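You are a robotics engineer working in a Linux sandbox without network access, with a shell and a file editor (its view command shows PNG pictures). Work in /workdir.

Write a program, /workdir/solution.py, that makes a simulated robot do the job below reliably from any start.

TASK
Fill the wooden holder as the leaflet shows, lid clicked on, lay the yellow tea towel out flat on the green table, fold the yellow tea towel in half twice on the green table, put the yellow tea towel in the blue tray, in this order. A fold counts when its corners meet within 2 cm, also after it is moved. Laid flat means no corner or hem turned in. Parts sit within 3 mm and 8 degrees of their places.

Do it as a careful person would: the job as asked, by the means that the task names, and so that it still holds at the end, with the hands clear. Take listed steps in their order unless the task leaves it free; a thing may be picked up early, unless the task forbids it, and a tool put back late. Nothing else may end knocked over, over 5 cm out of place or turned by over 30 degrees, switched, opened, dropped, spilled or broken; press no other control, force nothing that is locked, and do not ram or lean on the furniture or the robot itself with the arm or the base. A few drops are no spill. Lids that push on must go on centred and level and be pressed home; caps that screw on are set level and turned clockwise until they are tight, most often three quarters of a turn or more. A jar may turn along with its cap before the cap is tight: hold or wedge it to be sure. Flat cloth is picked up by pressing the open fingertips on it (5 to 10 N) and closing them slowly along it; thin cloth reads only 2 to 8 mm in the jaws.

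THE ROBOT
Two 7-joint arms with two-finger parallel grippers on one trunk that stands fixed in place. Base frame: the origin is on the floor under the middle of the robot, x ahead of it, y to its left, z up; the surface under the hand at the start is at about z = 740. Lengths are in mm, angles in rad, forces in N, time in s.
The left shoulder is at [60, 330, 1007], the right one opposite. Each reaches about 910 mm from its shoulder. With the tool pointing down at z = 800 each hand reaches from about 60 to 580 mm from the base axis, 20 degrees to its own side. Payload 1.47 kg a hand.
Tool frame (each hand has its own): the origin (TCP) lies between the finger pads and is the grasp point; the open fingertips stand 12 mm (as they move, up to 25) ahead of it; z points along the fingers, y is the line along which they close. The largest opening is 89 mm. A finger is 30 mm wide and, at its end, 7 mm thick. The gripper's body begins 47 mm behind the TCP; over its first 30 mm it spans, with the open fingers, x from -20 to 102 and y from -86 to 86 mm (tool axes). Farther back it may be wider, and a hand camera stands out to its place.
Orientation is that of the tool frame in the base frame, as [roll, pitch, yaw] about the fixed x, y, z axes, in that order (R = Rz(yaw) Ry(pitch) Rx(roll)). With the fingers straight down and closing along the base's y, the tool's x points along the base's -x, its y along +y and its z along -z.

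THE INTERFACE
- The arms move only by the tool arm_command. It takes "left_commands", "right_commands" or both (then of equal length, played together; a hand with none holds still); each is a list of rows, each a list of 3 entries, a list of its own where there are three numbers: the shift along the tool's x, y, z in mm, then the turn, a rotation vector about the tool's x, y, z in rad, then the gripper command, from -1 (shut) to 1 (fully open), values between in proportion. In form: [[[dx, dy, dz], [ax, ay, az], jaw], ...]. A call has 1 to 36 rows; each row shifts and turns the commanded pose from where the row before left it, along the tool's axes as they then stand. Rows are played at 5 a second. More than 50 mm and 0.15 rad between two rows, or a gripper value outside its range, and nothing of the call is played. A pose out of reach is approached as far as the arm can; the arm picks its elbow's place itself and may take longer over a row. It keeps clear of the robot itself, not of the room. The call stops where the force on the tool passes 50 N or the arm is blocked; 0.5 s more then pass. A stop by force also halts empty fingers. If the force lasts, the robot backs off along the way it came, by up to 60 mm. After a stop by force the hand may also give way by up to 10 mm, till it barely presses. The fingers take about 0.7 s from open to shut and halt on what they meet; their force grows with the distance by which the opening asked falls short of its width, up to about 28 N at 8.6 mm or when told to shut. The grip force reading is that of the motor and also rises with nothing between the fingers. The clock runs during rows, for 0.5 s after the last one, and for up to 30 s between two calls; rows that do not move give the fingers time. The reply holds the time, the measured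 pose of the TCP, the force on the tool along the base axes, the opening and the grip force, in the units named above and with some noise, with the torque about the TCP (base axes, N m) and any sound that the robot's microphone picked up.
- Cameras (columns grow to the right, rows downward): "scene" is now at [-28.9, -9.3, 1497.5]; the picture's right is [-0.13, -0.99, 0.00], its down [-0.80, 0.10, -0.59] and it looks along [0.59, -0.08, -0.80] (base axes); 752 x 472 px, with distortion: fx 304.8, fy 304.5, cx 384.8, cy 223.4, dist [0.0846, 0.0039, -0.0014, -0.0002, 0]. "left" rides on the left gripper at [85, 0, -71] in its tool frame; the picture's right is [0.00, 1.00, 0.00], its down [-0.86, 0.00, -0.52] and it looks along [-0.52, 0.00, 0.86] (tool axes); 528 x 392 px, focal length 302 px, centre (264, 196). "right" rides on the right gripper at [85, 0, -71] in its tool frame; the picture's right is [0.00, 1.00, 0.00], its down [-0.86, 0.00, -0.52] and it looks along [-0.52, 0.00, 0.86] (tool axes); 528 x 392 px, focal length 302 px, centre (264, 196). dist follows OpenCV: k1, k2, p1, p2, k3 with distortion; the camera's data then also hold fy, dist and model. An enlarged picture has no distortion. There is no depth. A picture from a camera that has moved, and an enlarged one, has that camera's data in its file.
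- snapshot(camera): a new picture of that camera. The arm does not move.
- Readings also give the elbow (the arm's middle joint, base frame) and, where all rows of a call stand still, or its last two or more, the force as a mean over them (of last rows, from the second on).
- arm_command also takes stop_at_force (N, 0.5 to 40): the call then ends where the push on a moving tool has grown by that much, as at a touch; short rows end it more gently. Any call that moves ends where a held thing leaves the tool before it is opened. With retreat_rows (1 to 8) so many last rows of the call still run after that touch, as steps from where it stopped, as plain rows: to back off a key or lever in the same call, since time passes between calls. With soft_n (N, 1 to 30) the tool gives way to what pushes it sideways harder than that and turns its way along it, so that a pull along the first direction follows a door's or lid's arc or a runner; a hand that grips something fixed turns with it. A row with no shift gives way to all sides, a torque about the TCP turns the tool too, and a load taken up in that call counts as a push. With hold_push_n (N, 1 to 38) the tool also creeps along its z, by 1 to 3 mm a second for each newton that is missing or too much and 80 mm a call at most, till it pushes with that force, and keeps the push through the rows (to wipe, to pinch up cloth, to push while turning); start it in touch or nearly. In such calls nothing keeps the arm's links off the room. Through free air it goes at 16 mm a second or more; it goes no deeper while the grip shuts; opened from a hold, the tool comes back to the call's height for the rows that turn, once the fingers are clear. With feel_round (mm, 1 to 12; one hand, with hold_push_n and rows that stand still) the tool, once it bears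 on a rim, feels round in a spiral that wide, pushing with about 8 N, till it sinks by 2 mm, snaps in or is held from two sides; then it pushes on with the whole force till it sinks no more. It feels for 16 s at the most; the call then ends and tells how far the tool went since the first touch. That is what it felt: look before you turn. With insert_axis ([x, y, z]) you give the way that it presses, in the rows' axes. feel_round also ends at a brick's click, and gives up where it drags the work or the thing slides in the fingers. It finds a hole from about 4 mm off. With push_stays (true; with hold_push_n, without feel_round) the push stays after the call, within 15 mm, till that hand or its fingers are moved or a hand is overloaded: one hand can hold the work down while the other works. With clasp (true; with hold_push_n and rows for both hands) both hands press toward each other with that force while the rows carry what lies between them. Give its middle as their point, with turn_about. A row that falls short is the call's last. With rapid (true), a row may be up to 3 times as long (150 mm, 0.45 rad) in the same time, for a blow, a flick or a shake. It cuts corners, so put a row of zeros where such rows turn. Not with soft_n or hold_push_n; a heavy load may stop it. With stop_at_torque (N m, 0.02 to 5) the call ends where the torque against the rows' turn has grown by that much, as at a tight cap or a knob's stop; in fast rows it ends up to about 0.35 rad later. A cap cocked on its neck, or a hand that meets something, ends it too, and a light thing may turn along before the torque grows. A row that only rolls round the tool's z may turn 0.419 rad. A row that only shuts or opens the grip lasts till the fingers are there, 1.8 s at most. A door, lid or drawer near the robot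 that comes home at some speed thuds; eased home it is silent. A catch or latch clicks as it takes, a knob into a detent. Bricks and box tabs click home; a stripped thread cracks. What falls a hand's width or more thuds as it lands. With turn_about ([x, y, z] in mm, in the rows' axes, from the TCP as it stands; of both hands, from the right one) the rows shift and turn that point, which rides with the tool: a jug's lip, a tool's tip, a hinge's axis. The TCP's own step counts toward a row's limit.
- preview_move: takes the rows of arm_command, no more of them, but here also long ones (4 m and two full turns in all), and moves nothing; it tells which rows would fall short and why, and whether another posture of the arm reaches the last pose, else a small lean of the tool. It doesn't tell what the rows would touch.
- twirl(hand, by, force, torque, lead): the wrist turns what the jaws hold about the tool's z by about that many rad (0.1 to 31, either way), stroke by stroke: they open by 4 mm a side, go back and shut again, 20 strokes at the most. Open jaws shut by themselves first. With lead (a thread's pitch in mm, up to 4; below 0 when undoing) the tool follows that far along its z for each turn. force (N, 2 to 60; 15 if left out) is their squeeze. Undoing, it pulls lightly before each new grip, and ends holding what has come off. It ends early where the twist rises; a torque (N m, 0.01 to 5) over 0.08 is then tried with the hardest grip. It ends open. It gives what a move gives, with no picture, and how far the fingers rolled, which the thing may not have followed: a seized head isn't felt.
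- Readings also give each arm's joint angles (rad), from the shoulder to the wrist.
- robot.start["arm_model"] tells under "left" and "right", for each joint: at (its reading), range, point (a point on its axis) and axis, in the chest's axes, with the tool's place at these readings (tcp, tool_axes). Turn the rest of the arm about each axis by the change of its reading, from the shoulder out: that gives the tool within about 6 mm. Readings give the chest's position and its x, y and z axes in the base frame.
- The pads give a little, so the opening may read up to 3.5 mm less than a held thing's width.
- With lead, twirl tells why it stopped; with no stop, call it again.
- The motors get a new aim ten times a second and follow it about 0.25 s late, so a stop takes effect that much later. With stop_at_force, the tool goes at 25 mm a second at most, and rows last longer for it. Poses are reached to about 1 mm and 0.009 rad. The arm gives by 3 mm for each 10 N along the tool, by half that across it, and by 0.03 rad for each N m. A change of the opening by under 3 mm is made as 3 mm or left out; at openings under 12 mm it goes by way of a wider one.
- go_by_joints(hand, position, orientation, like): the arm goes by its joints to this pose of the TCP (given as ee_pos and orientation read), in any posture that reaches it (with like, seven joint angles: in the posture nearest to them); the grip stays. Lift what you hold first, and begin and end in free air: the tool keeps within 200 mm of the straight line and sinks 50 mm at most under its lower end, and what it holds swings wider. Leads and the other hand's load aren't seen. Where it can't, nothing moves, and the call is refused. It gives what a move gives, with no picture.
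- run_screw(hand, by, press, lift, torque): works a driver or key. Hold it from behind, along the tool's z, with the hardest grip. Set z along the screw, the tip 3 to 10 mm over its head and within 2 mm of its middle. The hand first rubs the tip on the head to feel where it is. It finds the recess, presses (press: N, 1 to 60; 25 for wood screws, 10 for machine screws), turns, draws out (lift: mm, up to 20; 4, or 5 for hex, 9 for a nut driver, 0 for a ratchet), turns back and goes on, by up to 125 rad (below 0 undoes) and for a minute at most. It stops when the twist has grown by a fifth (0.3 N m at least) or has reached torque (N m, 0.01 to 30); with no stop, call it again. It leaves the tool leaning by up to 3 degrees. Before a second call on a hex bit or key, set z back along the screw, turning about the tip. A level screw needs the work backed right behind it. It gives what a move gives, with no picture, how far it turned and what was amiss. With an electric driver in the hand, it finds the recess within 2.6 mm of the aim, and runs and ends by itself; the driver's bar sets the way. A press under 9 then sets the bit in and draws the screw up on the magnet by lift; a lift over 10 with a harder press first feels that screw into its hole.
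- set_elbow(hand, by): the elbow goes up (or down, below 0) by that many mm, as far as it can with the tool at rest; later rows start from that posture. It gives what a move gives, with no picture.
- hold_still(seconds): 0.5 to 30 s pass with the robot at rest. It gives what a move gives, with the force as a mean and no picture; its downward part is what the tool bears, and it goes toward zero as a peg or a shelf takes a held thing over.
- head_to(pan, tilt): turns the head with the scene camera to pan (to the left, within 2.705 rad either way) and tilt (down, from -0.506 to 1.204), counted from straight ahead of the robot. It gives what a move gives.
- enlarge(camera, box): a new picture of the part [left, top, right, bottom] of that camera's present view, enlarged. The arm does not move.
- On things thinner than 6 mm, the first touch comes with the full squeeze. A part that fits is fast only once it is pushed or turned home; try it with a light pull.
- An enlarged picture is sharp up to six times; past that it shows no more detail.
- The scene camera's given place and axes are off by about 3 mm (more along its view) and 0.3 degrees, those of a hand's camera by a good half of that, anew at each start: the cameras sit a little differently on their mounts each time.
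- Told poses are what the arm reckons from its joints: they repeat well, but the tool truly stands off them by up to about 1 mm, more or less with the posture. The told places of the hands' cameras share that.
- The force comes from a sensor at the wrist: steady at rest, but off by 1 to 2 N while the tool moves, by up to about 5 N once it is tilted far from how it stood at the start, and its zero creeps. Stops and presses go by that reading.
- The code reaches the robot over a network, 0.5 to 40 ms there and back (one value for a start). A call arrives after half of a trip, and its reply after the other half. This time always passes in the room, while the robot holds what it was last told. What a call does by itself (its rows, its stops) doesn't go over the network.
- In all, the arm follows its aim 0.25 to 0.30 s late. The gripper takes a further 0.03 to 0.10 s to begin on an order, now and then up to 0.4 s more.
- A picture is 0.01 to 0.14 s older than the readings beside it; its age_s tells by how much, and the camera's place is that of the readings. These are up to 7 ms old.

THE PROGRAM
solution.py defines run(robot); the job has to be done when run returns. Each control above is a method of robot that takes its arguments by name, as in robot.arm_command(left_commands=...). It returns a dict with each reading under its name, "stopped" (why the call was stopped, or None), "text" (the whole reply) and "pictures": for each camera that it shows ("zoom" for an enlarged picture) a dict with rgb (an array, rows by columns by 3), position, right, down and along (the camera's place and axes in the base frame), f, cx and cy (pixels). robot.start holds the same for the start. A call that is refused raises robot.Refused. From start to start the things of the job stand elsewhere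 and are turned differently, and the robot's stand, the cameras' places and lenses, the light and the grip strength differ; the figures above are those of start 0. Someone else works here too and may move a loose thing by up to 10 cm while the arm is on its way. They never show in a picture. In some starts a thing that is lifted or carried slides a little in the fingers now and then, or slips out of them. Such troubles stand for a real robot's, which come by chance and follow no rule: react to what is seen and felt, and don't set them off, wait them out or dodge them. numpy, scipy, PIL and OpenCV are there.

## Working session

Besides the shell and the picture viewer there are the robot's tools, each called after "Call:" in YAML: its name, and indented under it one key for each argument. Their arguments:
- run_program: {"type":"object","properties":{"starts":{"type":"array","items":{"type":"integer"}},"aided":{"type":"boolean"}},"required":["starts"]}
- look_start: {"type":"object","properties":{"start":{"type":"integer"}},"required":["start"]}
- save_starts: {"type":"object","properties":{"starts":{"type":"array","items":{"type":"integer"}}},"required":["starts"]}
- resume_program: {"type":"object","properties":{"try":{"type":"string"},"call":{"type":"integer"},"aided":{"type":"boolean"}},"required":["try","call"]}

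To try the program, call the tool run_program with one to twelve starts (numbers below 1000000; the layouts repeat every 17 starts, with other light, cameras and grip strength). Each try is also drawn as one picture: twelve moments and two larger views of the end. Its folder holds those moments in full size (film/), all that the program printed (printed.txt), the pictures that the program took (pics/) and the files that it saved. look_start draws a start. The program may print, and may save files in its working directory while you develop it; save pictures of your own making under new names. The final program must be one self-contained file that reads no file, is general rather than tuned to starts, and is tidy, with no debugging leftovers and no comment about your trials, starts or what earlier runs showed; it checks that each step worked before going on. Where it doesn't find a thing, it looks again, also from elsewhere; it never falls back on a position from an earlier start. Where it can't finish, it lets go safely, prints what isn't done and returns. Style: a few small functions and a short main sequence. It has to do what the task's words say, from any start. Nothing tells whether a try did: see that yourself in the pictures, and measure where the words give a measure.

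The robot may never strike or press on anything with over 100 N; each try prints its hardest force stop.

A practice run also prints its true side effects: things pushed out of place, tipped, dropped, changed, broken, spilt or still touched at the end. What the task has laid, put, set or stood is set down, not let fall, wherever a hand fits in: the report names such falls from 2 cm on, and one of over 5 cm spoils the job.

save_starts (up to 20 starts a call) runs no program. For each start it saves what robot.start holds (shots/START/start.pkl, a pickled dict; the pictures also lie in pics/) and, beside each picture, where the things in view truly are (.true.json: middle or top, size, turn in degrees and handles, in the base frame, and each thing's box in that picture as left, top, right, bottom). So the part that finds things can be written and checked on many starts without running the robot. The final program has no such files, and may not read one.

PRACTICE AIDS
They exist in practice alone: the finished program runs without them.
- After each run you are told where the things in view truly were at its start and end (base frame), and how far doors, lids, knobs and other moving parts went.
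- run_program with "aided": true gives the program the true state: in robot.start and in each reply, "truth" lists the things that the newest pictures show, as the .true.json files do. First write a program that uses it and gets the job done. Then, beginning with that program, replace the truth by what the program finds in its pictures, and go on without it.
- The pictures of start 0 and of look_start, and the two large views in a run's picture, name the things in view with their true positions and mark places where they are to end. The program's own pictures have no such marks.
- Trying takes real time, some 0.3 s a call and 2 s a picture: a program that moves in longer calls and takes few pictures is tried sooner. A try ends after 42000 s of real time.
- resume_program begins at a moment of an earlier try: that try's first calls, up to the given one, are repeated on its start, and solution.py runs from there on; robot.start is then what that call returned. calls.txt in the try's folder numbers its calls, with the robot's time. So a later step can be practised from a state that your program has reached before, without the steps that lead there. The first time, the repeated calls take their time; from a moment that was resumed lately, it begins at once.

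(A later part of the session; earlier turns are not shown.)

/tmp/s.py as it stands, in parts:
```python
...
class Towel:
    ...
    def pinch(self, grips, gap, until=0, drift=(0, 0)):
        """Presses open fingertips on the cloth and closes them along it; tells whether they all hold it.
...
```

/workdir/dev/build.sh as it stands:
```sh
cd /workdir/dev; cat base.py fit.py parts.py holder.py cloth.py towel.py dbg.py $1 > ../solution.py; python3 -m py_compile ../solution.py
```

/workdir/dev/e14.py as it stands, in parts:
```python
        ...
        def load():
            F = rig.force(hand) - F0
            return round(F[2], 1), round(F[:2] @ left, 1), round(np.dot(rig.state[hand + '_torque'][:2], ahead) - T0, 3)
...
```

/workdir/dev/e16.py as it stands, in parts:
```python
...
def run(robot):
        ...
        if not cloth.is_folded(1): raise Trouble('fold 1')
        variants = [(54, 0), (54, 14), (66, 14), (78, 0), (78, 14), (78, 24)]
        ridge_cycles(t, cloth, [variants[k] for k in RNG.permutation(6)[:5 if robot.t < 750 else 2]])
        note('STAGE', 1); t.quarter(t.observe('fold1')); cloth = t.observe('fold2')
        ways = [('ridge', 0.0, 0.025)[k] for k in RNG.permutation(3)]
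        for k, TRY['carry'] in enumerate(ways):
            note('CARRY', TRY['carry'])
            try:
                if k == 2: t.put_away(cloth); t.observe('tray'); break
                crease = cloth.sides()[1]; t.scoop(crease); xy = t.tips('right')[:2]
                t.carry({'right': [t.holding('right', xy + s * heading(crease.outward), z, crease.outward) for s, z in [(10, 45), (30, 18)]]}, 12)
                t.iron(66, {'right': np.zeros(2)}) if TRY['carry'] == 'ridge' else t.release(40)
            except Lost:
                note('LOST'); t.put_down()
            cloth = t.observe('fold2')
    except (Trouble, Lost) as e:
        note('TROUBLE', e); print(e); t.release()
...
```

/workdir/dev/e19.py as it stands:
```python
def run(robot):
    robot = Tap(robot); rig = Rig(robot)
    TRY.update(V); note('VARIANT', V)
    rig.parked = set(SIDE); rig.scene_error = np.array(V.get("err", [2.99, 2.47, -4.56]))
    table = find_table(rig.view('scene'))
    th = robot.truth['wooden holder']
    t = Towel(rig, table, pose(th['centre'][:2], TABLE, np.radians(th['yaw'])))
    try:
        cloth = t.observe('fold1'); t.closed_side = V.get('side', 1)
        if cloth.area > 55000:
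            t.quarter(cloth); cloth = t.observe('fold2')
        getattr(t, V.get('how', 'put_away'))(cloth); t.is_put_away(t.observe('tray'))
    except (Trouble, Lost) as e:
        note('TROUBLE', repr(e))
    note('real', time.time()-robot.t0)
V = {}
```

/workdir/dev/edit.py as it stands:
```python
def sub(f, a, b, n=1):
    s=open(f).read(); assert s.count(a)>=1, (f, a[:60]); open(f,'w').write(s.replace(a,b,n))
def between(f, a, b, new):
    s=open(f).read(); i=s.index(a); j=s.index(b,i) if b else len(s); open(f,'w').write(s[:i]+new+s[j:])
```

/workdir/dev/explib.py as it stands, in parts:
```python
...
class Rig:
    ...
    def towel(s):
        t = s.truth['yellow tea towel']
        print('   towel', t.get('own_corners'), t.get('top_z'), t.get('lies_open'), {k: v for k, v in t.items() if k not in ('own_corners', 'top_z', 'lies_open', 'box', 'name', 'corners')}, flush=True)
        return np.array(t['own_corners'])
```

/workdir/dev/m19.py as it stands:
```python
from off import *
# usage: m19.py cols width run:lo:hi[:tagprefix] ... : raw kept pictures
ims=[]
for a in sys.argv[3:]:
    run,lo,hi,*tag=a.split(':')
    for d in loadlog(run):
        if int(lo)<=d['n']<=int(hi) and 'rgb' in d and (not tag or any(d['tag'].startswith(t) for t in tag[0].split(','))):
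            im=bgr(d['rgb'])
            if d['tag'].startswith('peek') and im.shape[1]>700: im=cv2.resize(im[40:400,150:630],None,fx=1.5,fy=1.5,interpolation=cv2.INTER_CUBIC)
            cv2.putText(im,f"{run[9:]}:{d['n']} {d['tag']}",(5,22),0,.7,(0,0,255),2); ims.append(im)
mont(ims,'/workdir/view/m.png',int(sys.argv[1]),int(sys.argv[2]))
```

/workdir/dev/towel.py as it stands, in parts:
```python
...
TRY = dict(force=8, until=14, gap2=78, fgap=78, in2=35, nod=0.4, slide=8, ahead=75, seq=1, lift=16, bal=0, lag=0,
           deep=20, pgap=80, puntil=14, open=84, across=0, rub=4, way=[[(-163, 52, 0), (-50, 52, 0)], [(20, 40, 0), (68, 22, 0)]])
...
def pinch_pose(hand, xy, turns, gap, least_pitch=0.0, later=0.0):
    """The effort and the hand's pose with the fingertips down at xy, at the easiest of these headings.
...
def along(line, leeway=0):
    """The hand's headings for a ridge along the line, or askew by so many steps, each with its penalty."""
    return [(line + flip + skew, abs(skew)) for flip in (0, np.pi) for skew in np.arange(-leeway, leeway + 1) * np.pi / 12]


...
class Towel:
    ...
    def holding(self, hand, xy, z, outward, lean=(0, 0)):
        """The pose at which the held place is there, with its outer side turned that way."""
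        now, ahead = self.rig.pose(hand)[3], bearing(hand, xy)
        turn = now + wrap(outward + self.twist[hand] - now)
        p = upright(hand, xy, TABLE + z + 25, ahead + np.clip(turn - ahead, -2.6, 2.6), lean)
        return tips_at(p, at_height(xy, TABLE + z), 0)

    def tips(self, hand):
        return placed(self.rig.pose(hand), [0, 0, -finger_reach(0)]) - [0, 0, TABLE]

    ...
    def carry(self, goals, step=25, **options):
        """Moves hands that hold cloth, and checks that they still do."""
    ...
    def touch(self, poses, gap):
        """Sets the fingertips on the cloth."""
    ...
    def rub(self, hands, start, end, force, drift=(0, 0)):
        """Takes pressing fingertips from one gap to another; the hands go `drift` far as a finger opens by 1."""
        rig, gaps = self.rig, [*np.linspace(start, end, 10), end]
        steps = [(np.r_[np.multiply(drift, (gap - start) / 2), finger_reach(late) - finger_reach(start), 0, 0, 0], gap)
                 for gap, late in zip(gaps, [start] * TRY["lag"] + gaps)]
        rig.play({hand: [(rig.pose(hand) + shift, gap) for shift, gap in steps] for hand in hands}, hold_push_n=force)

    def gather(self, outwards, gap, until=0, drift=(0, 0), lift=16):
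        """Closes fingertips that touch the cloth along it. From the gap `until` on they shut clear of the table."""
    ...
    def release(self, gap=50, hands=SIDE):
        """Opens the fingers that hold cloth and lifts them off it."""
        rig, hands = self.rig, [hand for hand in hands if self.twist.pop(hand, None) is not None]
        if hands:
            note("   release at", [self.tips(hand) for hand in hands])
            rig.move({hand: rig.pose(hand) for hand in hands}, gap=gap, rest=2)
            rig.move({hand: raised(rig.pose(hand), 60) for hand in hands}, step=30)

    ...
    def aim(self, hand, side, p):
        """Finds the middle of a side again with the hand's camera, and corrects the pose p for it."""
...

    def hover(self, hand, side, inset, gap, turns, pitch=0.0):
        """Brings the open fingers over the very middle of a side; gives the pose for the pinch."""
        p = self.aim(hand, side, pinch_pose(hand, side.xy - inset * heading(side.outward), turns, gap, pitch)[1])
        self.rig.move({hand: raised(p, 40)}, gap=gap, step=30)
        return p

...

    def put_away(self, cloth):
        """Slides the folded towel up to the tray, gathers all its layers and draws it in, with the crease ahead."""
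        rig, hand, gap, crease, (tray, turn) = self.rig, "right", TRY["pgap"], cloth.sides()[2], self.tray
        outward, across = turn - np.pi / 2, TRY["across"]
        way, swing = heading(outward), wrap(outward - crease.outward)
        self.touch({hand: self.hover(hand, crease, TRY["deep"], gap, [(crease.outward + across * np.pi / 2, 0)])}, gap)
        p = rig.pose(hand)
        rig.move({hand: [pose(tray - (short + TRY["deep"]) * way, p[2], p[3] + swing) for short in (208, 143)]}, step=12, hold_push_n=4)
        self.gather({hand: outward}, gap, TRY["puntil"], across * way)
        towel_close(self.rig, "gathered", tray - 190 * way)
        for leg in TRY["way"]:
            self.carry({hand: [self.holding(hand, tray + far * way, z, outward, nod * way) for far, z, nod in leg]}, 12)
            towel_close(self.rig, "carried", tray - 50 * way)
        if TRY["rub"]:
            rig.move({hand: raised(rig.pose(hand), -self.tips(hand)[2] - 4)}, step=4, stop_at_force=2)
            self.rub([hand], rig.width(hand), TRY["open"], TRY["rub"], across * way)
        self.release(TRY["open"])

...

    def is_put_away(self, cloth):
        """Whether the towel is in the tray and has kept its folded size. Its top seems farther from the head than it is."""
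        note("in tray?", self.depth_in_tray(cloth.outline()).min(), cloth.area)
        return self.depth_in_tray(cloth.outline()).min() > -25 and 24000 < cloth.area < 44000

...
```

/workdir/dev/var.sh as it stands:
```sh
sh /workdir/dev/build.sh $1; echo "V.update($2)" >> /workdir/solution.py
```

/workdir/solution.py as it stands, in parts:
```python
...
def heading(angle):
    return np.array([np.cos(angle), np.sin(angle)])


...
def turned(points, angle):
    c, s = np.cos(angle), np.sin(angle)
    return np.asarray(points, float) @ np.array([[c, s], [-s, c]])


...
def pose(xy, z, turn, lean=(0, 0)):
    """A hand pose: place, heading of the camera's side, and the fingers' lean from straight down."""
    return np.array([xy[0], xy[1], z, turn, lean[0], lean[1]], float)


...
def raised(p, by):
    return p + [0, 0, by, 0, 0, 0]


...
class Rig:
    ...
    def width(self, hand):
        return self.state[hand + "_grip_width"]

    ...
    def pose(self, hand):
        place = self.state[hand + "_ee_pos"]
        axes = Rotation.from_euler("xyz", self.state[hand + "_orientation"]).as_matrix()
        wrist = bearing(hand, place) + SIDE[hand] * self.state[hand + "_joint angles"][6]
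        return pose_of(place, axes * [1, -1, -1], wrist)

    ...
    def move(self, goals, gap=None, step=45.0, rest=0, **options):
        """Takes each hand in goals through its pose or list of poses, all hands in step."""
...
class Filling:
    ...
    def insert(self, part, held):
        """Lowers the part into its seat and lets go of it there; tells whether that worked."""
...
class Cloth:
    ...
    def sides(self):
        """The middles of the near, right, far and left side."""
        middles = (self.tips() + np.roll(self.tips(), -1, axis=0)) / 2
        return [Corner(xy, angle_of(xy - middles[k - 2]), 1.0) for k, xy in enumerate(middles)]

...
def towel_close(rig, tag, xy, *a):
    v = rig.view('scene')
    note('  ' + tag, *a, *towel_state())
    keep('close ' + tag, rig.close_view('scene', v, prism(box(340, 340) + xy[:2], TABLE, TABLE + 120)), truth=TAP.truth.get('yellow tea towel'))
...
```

Call:
resume_program:
  try: "043_start104"
  call: 357
  aided: true

```text
start 104: the program ran to its end; ended at 628 s after 31 calls; force stops 0; side effects: none; picture: runs/047_start104/film.png
truly, at the start (base frame, mm): wooden holder middle [686.0, 314.0, 769.0], turned -99.0 degrees; large pastry ring middle [475.0, 295.0, 748.0], turned 10.0 degrees; medium pastry ring middle [542.0, 523.0, 748.0], turned 18.0 degrees; small pastry ring middle [546.0, 115.0, 748.0], turned -160.0 degrees; tiny pastry ring middle [547.0, 214.0, 748.0], turned 79.0 degrees; round cake stamp middle [638.0, 472.0, 765.0], turned 109.0 degrees; square cake stamp middle [575.0, 409.0, 765.0], turned -58.0 degrees; triangular cake stamp middle [462.0, 562.0, 765.0], turned -26.0 degrees; oblong cake stamp middle [518.0, 374.0, 765.0], turned -89.0 degrees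; dye pot middle [405.0, 73.0, 755.0], turned 179.0 degrees; dye pot lid middle [450.0, 388.0, 746.0], turned -165.0 degrees; yellow tea towel middle [530.0, -25.0, 760.0], its own corners [[450.0, -92.0, 741.0], [601.0, -119.0, 745.0], [663.0, 38.0, 741.0], [505.0, 100.0, 741.0]], 25% lying open; green table top [715.0, 0.0, 740.0], turned -90.0 degrees; tray top [595.0, -363.0, 744.0], turned -114.0 degrees
truly, at the end (base frame, mm): wooden holder middle [686.0, 314.0, 769.0], turned -99.0 degrees; large pastry ring middle [698.0, 392.0, 766.0], turned 17.0 degrees; medium pastry ring middle [698.0, 392.0, 776.0], turned 2.0 degrees; small pastry ring middle [698.0, 391.0, 786.0], turned 120.0 degrees; tiny pastry ring middle [698.0, 391.0, 796.0], turned 99.0 degrees; round cake stamp middle [664.0, 336.0, 775.0], turned 81.0 degrees; square cake stamp middle [714.0, 329.0, 775.0], turned -99.0 degrees; triangular cake stamp middle [659.0, 284.0, 775.0], turned -99.0 degrees; oblong cake stamp middle [706.0, 277.0, 775.0], turned -99.0 degrees; dye pot middle [672.0, 228.0, 765.0], turned -154.0 degrees; dye pot lid middle [672.0, 228.0, 781.0], turned 178.0 degrees; yellow tea towel middle [573.0, -396.0, 753.0], its own corners [[512.0, -281.0, 745.0], [506.0, -288.0, 748.0], [514.0, -290.0, 750.0], [528.0, -269.0, 745.0]], 23% lying open; green table top [715.0, 0.0, 740.0], turned -90.0 degrees; tray top [571.0, -397.0, 744.0], turned -108.0 degrees; blue tray middle [571.0, -397.0, 752.0], turned -108.0 degrees
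```

```bash
cd /workdir/dev; r=$(ls ../runs | tail -1); echo $r; cut -c1-250 ../runs/$r/notes.txt; python3 m19.py 2 620 $r:15:70:close,tray
```

```text
047_start104
[0 591s] VARIANT {'how': 'put_away_end', 'inset': 26, 'deep': 52, 'pgap': 78, 'pdrift': 1, 'odrift': 1, 'open': 70, 'rub': 4, 'way': [[(-165, -25, 105, 0, 0), (-70, -25, 105, 0, 0)], [(20, -25, 105, 0, 0), (48, -25, 90, 0, 0)], [(76, 35, 20, 0, 0)]]}
[3 591s] FOLD1 area 39 [225. 159. 223. 167.] [0.79, 0.76, 0.62, 0.36] [[412, 14, 742], [411, 15, 743], [415, 14, 745], [421, 17, 741]] open 0.26 top 752.0 sides [ 2.  5.  8. 10.] diag [ 4. 10.]
[5 596s]    band 165.97 -4.01
[5 596s] side right [ 500.65 -211.46] [-4.05  2.28] -1.55 [[412, 14, 742], [411, 15, 743], [415, 14, 745], [421, 17, 741]] open 0.26 top 752.0 sides [ 2.  5.  8. 10.] diag [ 4. 10.]
[12 608s] PINCHED right 78 14 8 ok [9.2] [9.2] [ 1.59 -0.   -0.  ] [[9.8, -0.13]]
[13 608s]   gathered [[413, 12, 742], [413, 14, 744], [420, 13, 746], [423, 15, 741]] open 0.21 top 792.0 sides [ 3.  7.  6. 10.] diag [ 8. 10.]
[16 613s]   carried [[543, -167, 742], [539, -167, 743], [547, -171, 745], [553, -167, 741]] open 0.13 top 872.0 sides [ 4.  9.  8. 10.] diag [ 6. 14.]
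[19 616s]   carried [[523, -261, 767], [516, -262, 763], [521, -267, 763], [538, -265, 771]] open 0.15 top 857.0 sides [ 8.  7. 19. 16.] diag [ 7. 24.]
[22 618s]   carried [[512, -281, 745], [506, -288, 747], [514, -291, 750], [528, -269, 745]] open 0.21 top 791.0 sides [ 9.  9. 27. 20.] diag [11. 29.]
[25 622s]    release at [array([ 608.99, -490.9 ,    3.6 ])]
[31 628s] TRAY area 34 [217. 123. 216. 162.] [0.22, 0.12, 0.07, 0.06, 0.05] [[512, -281, 745], [506, -288, 748], [514, -290, 750], [528, -269, 745]] open 0.23 top 784.0 sides [10.  8. 26. 20.] diag [10. 29.]
[31 628s] in tray? -0.66 33906.25
[31 628s] real 211.01
```

View /workdir/view/m.png

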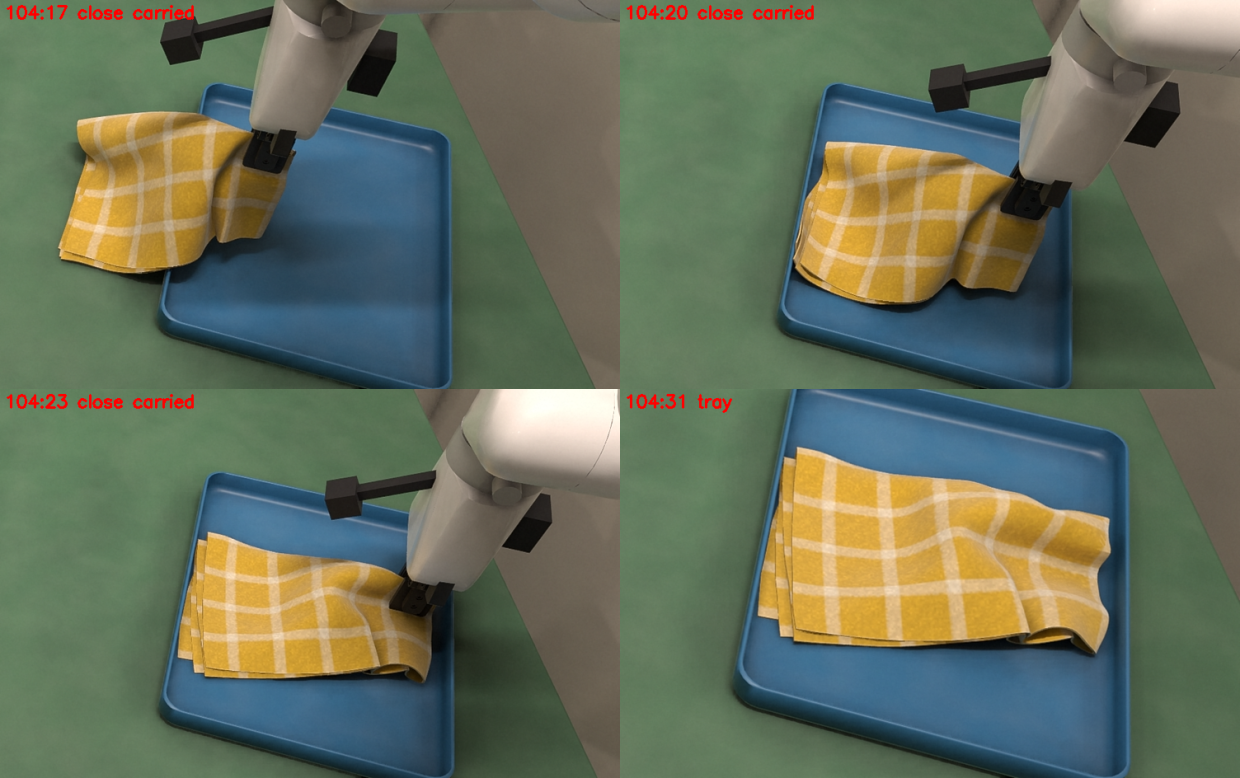

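```bash
cd /workdir; ls shots | tr '\n' ' '; python3 - <<'EOF'
import json,glob,numpy as np
F={0:375,1:325,2:375,3:275,4:425,5:425,6:275,7:325,8:275,9:425,10:425,11:425,12:325,13:275,14:375,15:425,16:375}
print()
for k in range(17):
    f=glob.glob(f'/workdir/shots/{k}/pics/*scene*.true.json')
    if not f: continue
    d=json.load(open(f[0])); d=d if isinstance(d,list) else d.get('things',d)
    t=[x for x in d if x['name']=='tray'][0]
    a=np.radians((t['yaw']+90+90)%180-90); c=np.array(t['top'][:2]); R=np.array([[np.cos(a),-np.sin(a)],[np.sin(a),np.cos(a)]])
    nl=c+R@[-149.5,114.5]; fl=c+R@[149.5,114.5]; nr=c+R@[-149.5,-114.5]
    print(k,F[k],c,'turn %.2f'%a,'near-left',(nl-[F[k],0]).round(),'far-left',(fl-[F[k],0]).round(),'near-right',(nr-[F[k],0]).round())
EOF
grep -h -B1 "draped" runs/042_*/notes.txt | grep RIDGE | cut -c1-80; grep -h "place" runs/042_*/notes.txt | grep -E " -?0.2 " | cut -c1-80
```

```text
0 1 10 11 12 13 14 15 16 2 3 4 5 6 7 8 9 
0 375 [ 600. -458.] turn 0.16 near-left [  59. -368.] far-left [ 355. -322.] near-right [  95. -594.]
1 325 [ 617. -296.] turn -0.28 near-left [ 180. -145.] far-left [ 467. -227.] near-right [ 117. -365.]
2 375 [ 595. -363.] turn -0.42 near-left [ 130. -198.] far-left [ 403. -319.] near-right [  37. -407.]
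3 275 [ 488. -502.] turn 0.10 near-left [  52. -404.] far-left [ 350. -373.] near-right [  76. -631.]
4 425 [ 620. -292.] turn -0.31 near-left [  88. -137.] far-left [ 373. -229.] near-right [  17. -355.]
5 425 [ 744. -426.] turn 0.05 near-left [ 164. -319.] far-left [ 462. -304.] near-right [ 176. -548.]
6 275 [ 600. -350.] turn -0.44 near-left [ 238. -183.] far-left [ 509. -309.] near-right [ 141. -391.]
7 325 [ 534. -362.] turn -0.16 near-left [  79. -226.] far-left [ 375. -272.] near-right [  43. -452.]
8 275 [ 496. -304.] turn 0.14 near-left [  57. -211.] far-left [ 353. -170.] near-right [  89. -438.]
9 425 [ 605. -466.] turn -0.02 near-left [  33. -349.] far-left [ 331. -354.] near-right [  29. -578.]
10 425 [ 668. -534.] turn -0.09 near-left [ 104. -407.] far-left [ 402. -433.] near-right [  84. -635.]
11 425 [ 702. -489.] turn 0.33 near-left [  98. -429.] far-left [ 381. -332.] near-right [ 173. -646.]
12 325 [ 630. -363.] turn 0.30 near-left [ 129. -297.] far-left [ 414. -210.] near-right [ 196. -516.]
13 275 [ 546. -438.] turn -0.02 near-left [ 124. -321.] far-left [ 422. -326.] near-right [ 120. -550.]
14 375 [ 556. -425.] turn 0.02 near-left [  30. -313.] far-left [ 328. -308.] near-right [  34. -542.]
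15 425 [ 626. -548.] turn -0.05 near-left [  58. -426.] far-left [ 356. -441.] near-right [  46. -655.]
16 375 [ 692. -394.] turn 0.28 near-left [ 142. -325.] far-left [ 429. -243.] near-right [ 205. -545.]
[594 1093s] RIDGE left true [-118.  120.  145. -115.] w 4.0 4.4
[330 565s] RIDGE left true [-117.  117.  115. -108.] w 4.1 5.1
[423 827s] RIDGE left true [ 113. -135. -117.  117.] w 4.7 3.9
[524 1028s] RIDGE right true [-131.  118.  120. -126.] w 12.5 4.8
[653 1328s] RIDGE right true [ 111. -123. -137.  112.] w 4.0 6.8
[366 651s] RIDGE left true [-119.  117.  119. -100.] w 4.0 4.0
[352 601s] RIDGE right true [ 121. -120. -123.  117.] w 4.9 4.9
[632 1264s] RIDGE right true [-104.  118.  119.  -98.] w 4.5 5.9
[407 776s] RIDGE left true [-119.   94.  117. -117.] w 4.0 3.6
[621 1260s] RIDGE right true [-123.  121.  119. -117.] w 6.8 4.4
[504 1043s] RIDGE right true [-118.  115.   94.  -70.] w 4.8 5.2
[499 952s] RIDGE left true [-114.  122.  136. -109.] w 4.3 4.3
[568 1043s] place [530.39  40.  ] -0.2 15.95
[304 516s] place [530.33  40.  ] -0.2 15.95
[397 776s] place [580.49  40.  ] -0.2 15.95
[500 987s] place [427.11 -40.  ] 0.2 15.95
[629 1285s] place [427.11 -40.  ] 0.2 15.95
[340 605s] place [429.99  40.  ] -0.2 15.95
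[326 546s] place [586.16 -40.  ] 0.2 15.95
[606 1214s] place [586.16 -40.  ] 0.2 15.95
[381 728s] place [480.21  40.  ] -0.2 15.95
[597 1218s] place [ 430.42 -105.  ] 0.2 15.53
[478 991s] place [576.76 -40.  ] 0.2 15.95
[473 899s] place [530.4  40. ] -0.2 15.95
```

```bash
cd /workdir/dev; cat > /tmp/ed4.py <<'EOF'
import sys; sys.path.insert(0,'/workdir/dev')
from edit import *
f='/workdir/dev/towel.py'
sub(f,'''    def is_put_away''','''    def put_away_corner(self, cloth):
        rig, hand, gap, end, (tray, turn) = self.rig, "right", TRY["pgap"], cloth.sides()[1], self.tray
        outward, slant = turn - np.pi / 2, end.outward + np.pi / 2 - TRY["slant"]
        way, ahead = heading(outward), heading(end.outward + np.pi / 2)
        p = self.hover(hand, end, TRY["inset"], gap, along(slant + np.pi / 2)) + np.r_[(79 - TRY["deep"]) * ahead, 0, 0, 0, 0]
        self.touch({hand: p}, gap)
        self.gather({hand: end.outward}, gap, TRY["puntil"], TRY["pdrift"] * heading(slant))
        towel_close(self.rig, "gathered", self.tips(hand)[:2] + [0, 50])
        for leg in TRY["way"]:
            self.carry({hand: [self.holding(hand, tray + turned([far, aside], outward), z, outward + twist, nod * heading(turn)) for far, aside, z, twist, nod in leg]}, 12)
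            towel_close(self.rig, "carried", tray - 50 * way)
        if TRY["rub"]:
            rig.move({hand: raised(rig.pose(hand), -self.tips(hand)[2] - 4)}, step=4, stop_at_force=2)
            self.rub([hand], rig.width(hand), TRY["open"], TRY["rub"], TRY["odrift"] * heading(turn - TRY["slant"]))
        self.release(TRY["open"])

    def is_put_away''')
EOF
python3 /tmp/ed4.py; sh var.sh e19.py "dict(how='put_away_corner', slant=0.78, inset=38, deep=38, pgap=74, pdrift=1, odrift=1, open=60, rub=0, way=[[(-185,-25,40,-0.3,0),(-160,-30,50,-0.4,0),(-70,-45,50,-0.5,0)],[(0,-35,45,-0.4,0),(62,30,18,0,0)]])"; tail -1 ../solution.py
```

```text
V.update(dict(how='put_away_corner', slant=0.78, inset=38, deep=38, pgap=74, pdrift=1, odrift=1, open=60, rub=0, way=[[(-185,-25,40,-0.3,0),(-160,-30,50,-0.4,0),(-70,-45,50,-0.5,0)],[(0,-35,45,-0.4,0),(62,30,18,0,0)]]))
```

Call:
resume_program:
  try: "043_start104"
  call: 357
  aided: true

```text
start 104: the program ran to its end; ended at 626 s after 26 calls; force stops 0; side effects: none; picture: runs/048_start104/film.png
truly, at the start (base frame, mm): wooden holder middle [686.0, 314.0, 769.0], turned -99.0 degrees; large pastry ring middle [475.0, 295.0, 748.0], turned 10.0 degrees; medium pastry ring middle [542.0, 523.0, 748.0], turned 18.0 degrees; small pastry ring middle [546.0, 115.0, 748.0], turned -160.0 degrees; tiny pastry ring middle [547.0, 214.0, 748.0], turned 79.0 degrees; round cake stamp middle [638.0, 472.0, 765.0], turned 109.0 degrees; square cake stamp middle [575.0, 409.0, 765.0], turned -58.0 degrees; triangular cake stamp middle [462.0, 562.0, 765.0], turned -26.0 degrees; oblong cake stamp middle [518.0, 374.0, 765.0], turned -89.0 degrees; dye pot middle [405.0, 73.0, 755.0],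 turned 179.0 degrees; dye pot lid middle [450.0, 388.0, 746.0], turned -165.0 degrees; yellow tea towel middle [530.0, -25.0, 760.0], its own corners [[450.0, -92.0, 741.0], [601.0, -119.0, 745.0], [663.0, 38.0, 741.0], [505.0, 100.0, 741.0]], 25% lying open; green table top [715.0, 0.0, 740.0], turned -90.0 degrees; tray top [595.0, -363.0, 744.0], turned -114.0 degrees
truly, at the end (base frame, mm): wooden holder middle [686.0, 314.0, 769.0], turned -99.0 degrees; large pastry ring middle [698.0, 392.0, 766.0], turned 17.0 degrees; medium pastry ring middle [698.0, 392.0, 776.0], turned 2.0 degrees; small pastry ring middle [698.0, 391.0, 786.0], turned 120.0 degrees; tiny pastry ring middle [698.0, 391.0, 796.0], turned 99.0 degrees; round cake stamp middle [664.0, 336.0, 775.0], turned 81.0 degrees; square cake stamp middle [714.0, 329.0, 775.0], turned -99.0 degrees; triangular cake stamp middle [659.0, 284.0, 775.0], turned -99.0 degrees; oblong cake stamp middle [706.0, 277.0, 775.0], turned -99.0 degrees; dye pot middle [672.0, 228.0, 765.0], turned -154.0 degrees; dye pot lid middle [672.0, 228.0, 781.0], turned 178.0 degrees; yellow tea towel middle [561.0, -400.0, 751.0], its own corners [[496.0, -292.0, 747.0], [494.0, -294.0, 748.0], [500.0, -297.0, 750.0], [505.0, -284.0, 745.0]], 23% lying open; green table top [715.0, 0.0, 740.0], turned -90.0 degrees; tray top [571.0, -397.0, 744.0], turned -108.0 degrees; blue tray middle [571.0, -397.0, 752.0], turned -108.0 degrees
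```

```bash
cd /workdir/dev; r=$(ls ../runs | tail -1); echo $r; cut -c1-250 ../runs/$r/notes.txt; python3 m19.py 2 620 $r:5:70:close,tray
```

```text
048_start104
[0 591s] VARIANT {'how': 'put_away_corner', 'slant': 0.78, 'inset': 38, 'deep': 38, 'pgap': 74, 'pdrift': 1, 'odrift': 1, 'open': 60, 'rub': 0, 'way': [[(-185, -25, 40, -0.3, 0), (-160, -30, 50, -0.4, 0), (-70, -45, 50, -0.5, 0)], [(0, -35, 45, -0.4,
[3 591s] FOLD1 area 39 [225. 159. 223. 167.] [0.79, 0.76, 0.62, 0.36] [[412, 14, 742], [411, 15, 743], [415, 14, 745], [421, 17, 741]] open 0.26 top 752.0 sides [ 2.  5.  8. 10.] diag [ 4. 10.]
[5 596s]    band 165.04 -5.5
[5 596s] side right [ 500.65 -211.46] [-5.52  1.18] -1.55 [[412, 14, 742], [411, 15, 743], [415, 14, 745], [421, 17, 741]] open 0.26 top 752.0 sides [ 2.  5.  8. 10.] diag [ 4. 10.]
[12 612s] PINCHED right 74 14 8 ok [7.6] [6.8] [ 0.81 -0.    0.  ] [[7.7, -0.07]]
[13 612s]   gathered [[409, 4, 742], [408, 6, 744], [414, 4, 746], [419, 8, 741]] open 0.21 top 792.0 sides [ 3.  7.  8. 11.] diag [ 6. 12.]
[16 617s]   carried [[559, -137, 742], [558, -136, 744], [562, -141, 746], [568, -140, 741]] open 0.2 top 818.0 sides [ 2.  7.  8. 10.] diag [ 6. 11.]
[19 621s]   carried [[496, -292, 747], [494, -294, 748], [500, -297, 750], [505, -284, 745]] open 0.21 top 787.0 sides [ 3.  7. 15. 12.] diag [ 7. 15.]
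[20 621s]    release at [array([ 579.07, -466.46,   18.9 ])]
[26 626s] TRAY area 38 [218. 118. 230. 164.] [0.59, 0.15, 0.12, 0.07, 0.06] [[496, -292, 747], [494, -294, 748], [500, -297, 750], [505, -284, 745]] open 0.23 top 787.0 sides [ 3.  7. 15. 12.] diag [ 7. 15.]
[26 626s] in tray? -16.99 37837.5
[26 626s] real 223.03
```

View /workdir/view/m.png

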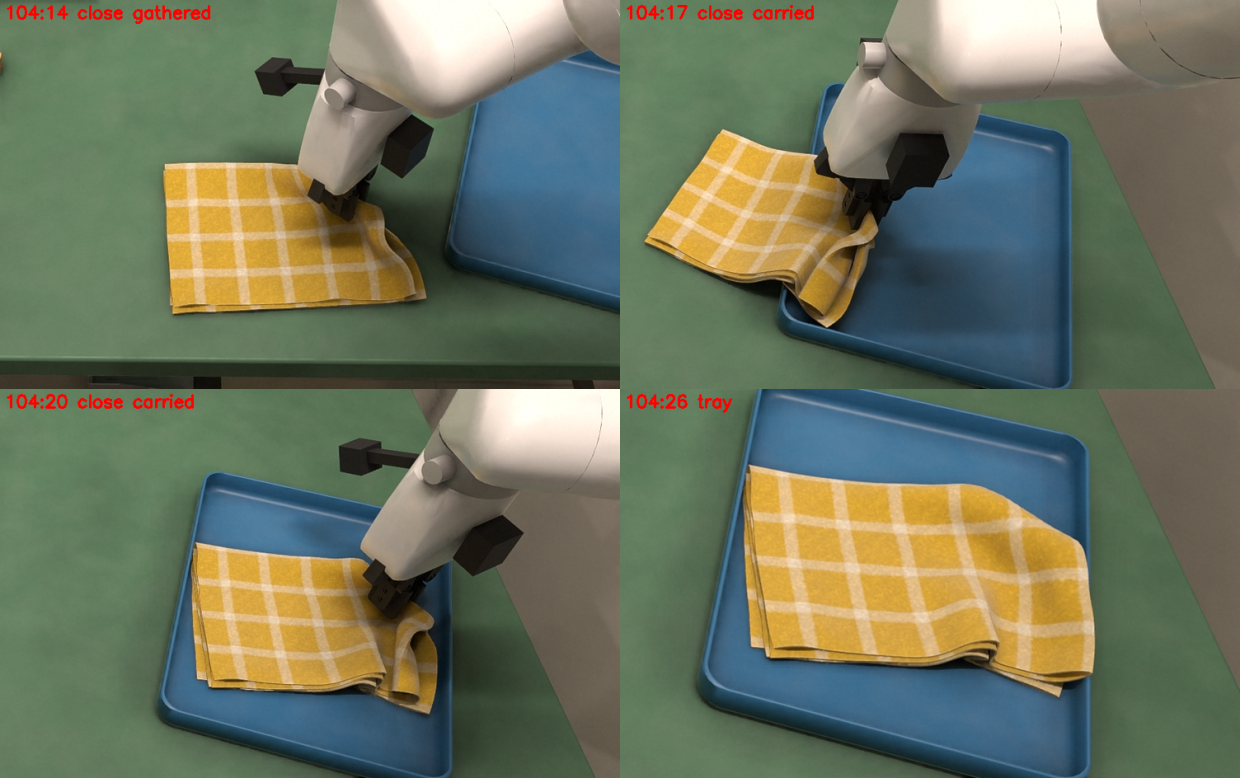

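```bash
cd /workdir/dev; cat > /tmp/ed5.py <<'EOF'
import sys; sys.path.insert(0,'/workdir/dev')
from edit import *
f='/workdir/dev/towel.py'
between(f,'    def put_away(self, cloth):','    def is_put_away','''    def put_away(self, cloth):
        """Gathers all layers at the corner where both folds meet, and draws the towel low over the rim into the tray."""
        hand, gap, end, (tray, turn) = "right", 74, cloth.sides()[1], self.tray
        slant = end.outward + np.pi / 4
        p = self.hover(hand, end, 38, gap, along(slant + np.pi / 2), aside=41)
        self.touch({hand: p}, gap)
        self.gather({hand: end.outward + np.pi / 2}, gap, 14, heading(slant))
        towel_close(self.rig, "gathered", self.tips(hand)[:2] + [0, 50])
        way = [(-20, 215, 32, -0.2), (-30, 160, 50, -0.4), (-45, 70, 50, -0.5), (-35, 0, 45, -0.4), (30, -58, 18, 0)]
        way = [self.holding(hand, tray + turned(xy, turn), z, turn + swing) for *xy, z, swing in way]
        self.carry({hand: way[:3]}, 12)
        towel_close(self.rig, "carried", tray + [0, 50])
        self.carry({hand: way[3:]}, 12)
        self.release(60)

''')
sub(f,'''    def hover(self, hand, side, inset, gap, turns, pitch=0.0):
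        """Brings the open fingers over the very middle of a side; gives the pose for the pinch."""
        p = self.aim(hand, side, pinch_pose(hand, side.xy - inset * heading(side.outward), turns, gap, pitch)[1])''',
'''    def hover(self, hand, side, inset, gap, turns, pitch=0.0, aside=0):
        """Brings the open fingers over a place counted from the very middle of a side; gives the pose for the pinch."""
        p = self.aim(hand, side, pinch_pose(hand, side.xy + turned([-inset, aside], side.outward), turns, gap, pitch)[1])''')
sub('/workdir/dev/e19.py',"getattr(t, V.get('how', 'put_away'))(cloth);","t.put_away(cloth);")
EOF
python3 /tmp/ed5.py; awk -F'[[ ]' '$2>=335 && $2<=400' ../runs/042_start103/notes.txt | cut -c1-330; python3 m28.py 5 0.55 042_start103:300:470
```

```text
[342 643s] PINCHED left+right 40 0 8 ok [2.6, 2.6] [2.6, 2.6] [-1.7  -0.   -0.01] [-1.72  0.01 -0.  ]
[344 648s]   stretched 259.58 425 [[472, 79, 805], [484, -214, 803], [447, -223, 1198], [449, 82, 1193]] open 0.08 top 1225.0 sides [293. 397. 305. 389.] diag [496. 491.]
[344 648s] released
[344 648s] place [550.61 -10.  ] 0.0 -7.5
[347 664s]    release at [array([256.09, 120.35, -15.3 ]), array([ 255.01, -140.05,  -15.4 ])]
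[355 675s] OBSERVE area 109 [313. 345. 304. 351.] [0.47, 0.26, 0.25, 0.1] [[654, 140, 755], [656, -159, 745], [314, -164, 627], [306, 150, 627]] open 0.75 top 757.0 sides [299. 362. 314. 371.] diag [474. 482.]
[355 675s] place [550.61 -10.  ] 0.0 -7.5
[355 675s] leeway -40.0 -7.5
[355 675s] place [550.61 -10.  ] 0.0 -7.5
[362 690s] SLID [110.61  -3.77] -0.0 [array([113.01,  -5.38,   0.9 ,  -0.  ,   0.  ,  -0.01]), array([111.09,  -2.98,   0.9 ,   0.  ,   0.01,   0.  ])] [array([-1.7,  0.4,  8.4]), array([-2.7,  0.4,  8. ])] [np.float64(0.0), np.float64(0.0)]
[369 699s] OBSERVE area 143 [314. 450. 307. 448.] [0.38, 0.24, 0.19, 0.12, 0.04] [[762, 144, 744], [760, -164, 744], [311, -167, 741], [311, 149, 740]] open 0.99 top 755.0 sides [308. 449. 316. 451.] diag [548. 547.]
[369 699s] place [550.61 -10.  ] 0.0 -7.5
[369 699s] leeway -10.24 -7.5
[369 699s] HOLD loose flip - 2.01 l0.4 [748.0, -145.0] miss 22 r0.0 [352.0, -94.0] miss 83
[374 712s] PINCHED right 56 0 8 ok [7.3] [2.6] [0. 0. 0.]
[380 735s] PINCHED left 46 0 8 ok [2.3] [2.3] [-0.67  0.46 -0.37]
[381 738s] ASTRAY 382.78 {'left': array([ 119.85, -203.1 , -301.51,   -1.16,    0.43,   -0.34]), 'right': array([ -23.86,  141.14, -304.7 ,   -0.32,    0.47,    0.45])} head pan, tilt: [0.052, 0.939]
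[381 738s] stopped None
[382 738s] ASTRAY 167.06 {'left': array([  17.38, -115.02, -119.91,   -0.64,    0.25,   -0.23]), 'right': array([  29.93,   85.82, -126.19,    0.18,    0.25,    0.31])} head pan, tilt: [0.052, 0.939]
[383 739s] ASTRAY 559.68 {'left': array([ 288.39, -261.52, -402.1 ,   -1.78,    0.53,   -0.38]), 'right': array([-114.01,  169.02, -417.5 ,   -1.03,    0.47,    0.45])} head pan, tilt: [0.052, 0.939]
[383 739s] stopped None
[384 739s]   stretched 406.83 465 [[731, 110, 743], [761, -144, 809], [328, -52, 742], [299, 73, 715]] open 0.71 top 818.0 sides [264. 448. 131. 434.] diag [434. 519.]
[385 740s] ASTRAY 629.64 {'left': array([ 482.79, -195.1 , -353.97,   -1.73,    0.5 ,   -0.34]), 'right': array([  86.19,  234.83, -376.67,   -1.03,    0.47,    0.45])} head pan, tilt: [0.052, 0.939]
[385 740s] stopped None
[386 741s] ASTRAY 501.23 {'left': array([ -36.  , -189.76,   57.49,   -1.68,    0.22,   -0.24]), 'right': array([-441.37,  234.7 ,   36.62,   -1.03,    0.37,    0.45])} head pan, tilt: [0.052, 0.939]
[386 741s] stopped None
[386 741s]    release at [array([ 754.39, -126.81,   76.78]), array([352.58, -93.57,  57.52])]
[388 744s] ASTRAY 60.0 {'left': array([  0. ,  -0.3, -31.3,  -0. ,  -0. ,  -0. ]), 'right': array([  0.,   0., -60.,   0.,   0.,   0.])} head pan, tilt: [0.052, 0.939]
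[393 753s] OBSERVE area 112 [223. 441. 272. 417.] [0.34, 0.29, 0.24, 0.14] [[731, 110, 743], [748, -134, 744], [321, -56, 741], [297, 85, 712]] open 0.79 top 770.0 sides [245. 434. 146. 436.] diag [442. 502.]
[393 753s] HOLD hem same - 2.14 l1.0 [342.0, 62.0] miss 51 r1.0 [614.0, 78.0] miss 121 [0.09 0.4  0.04] [0.02 0.   0.  ]
```

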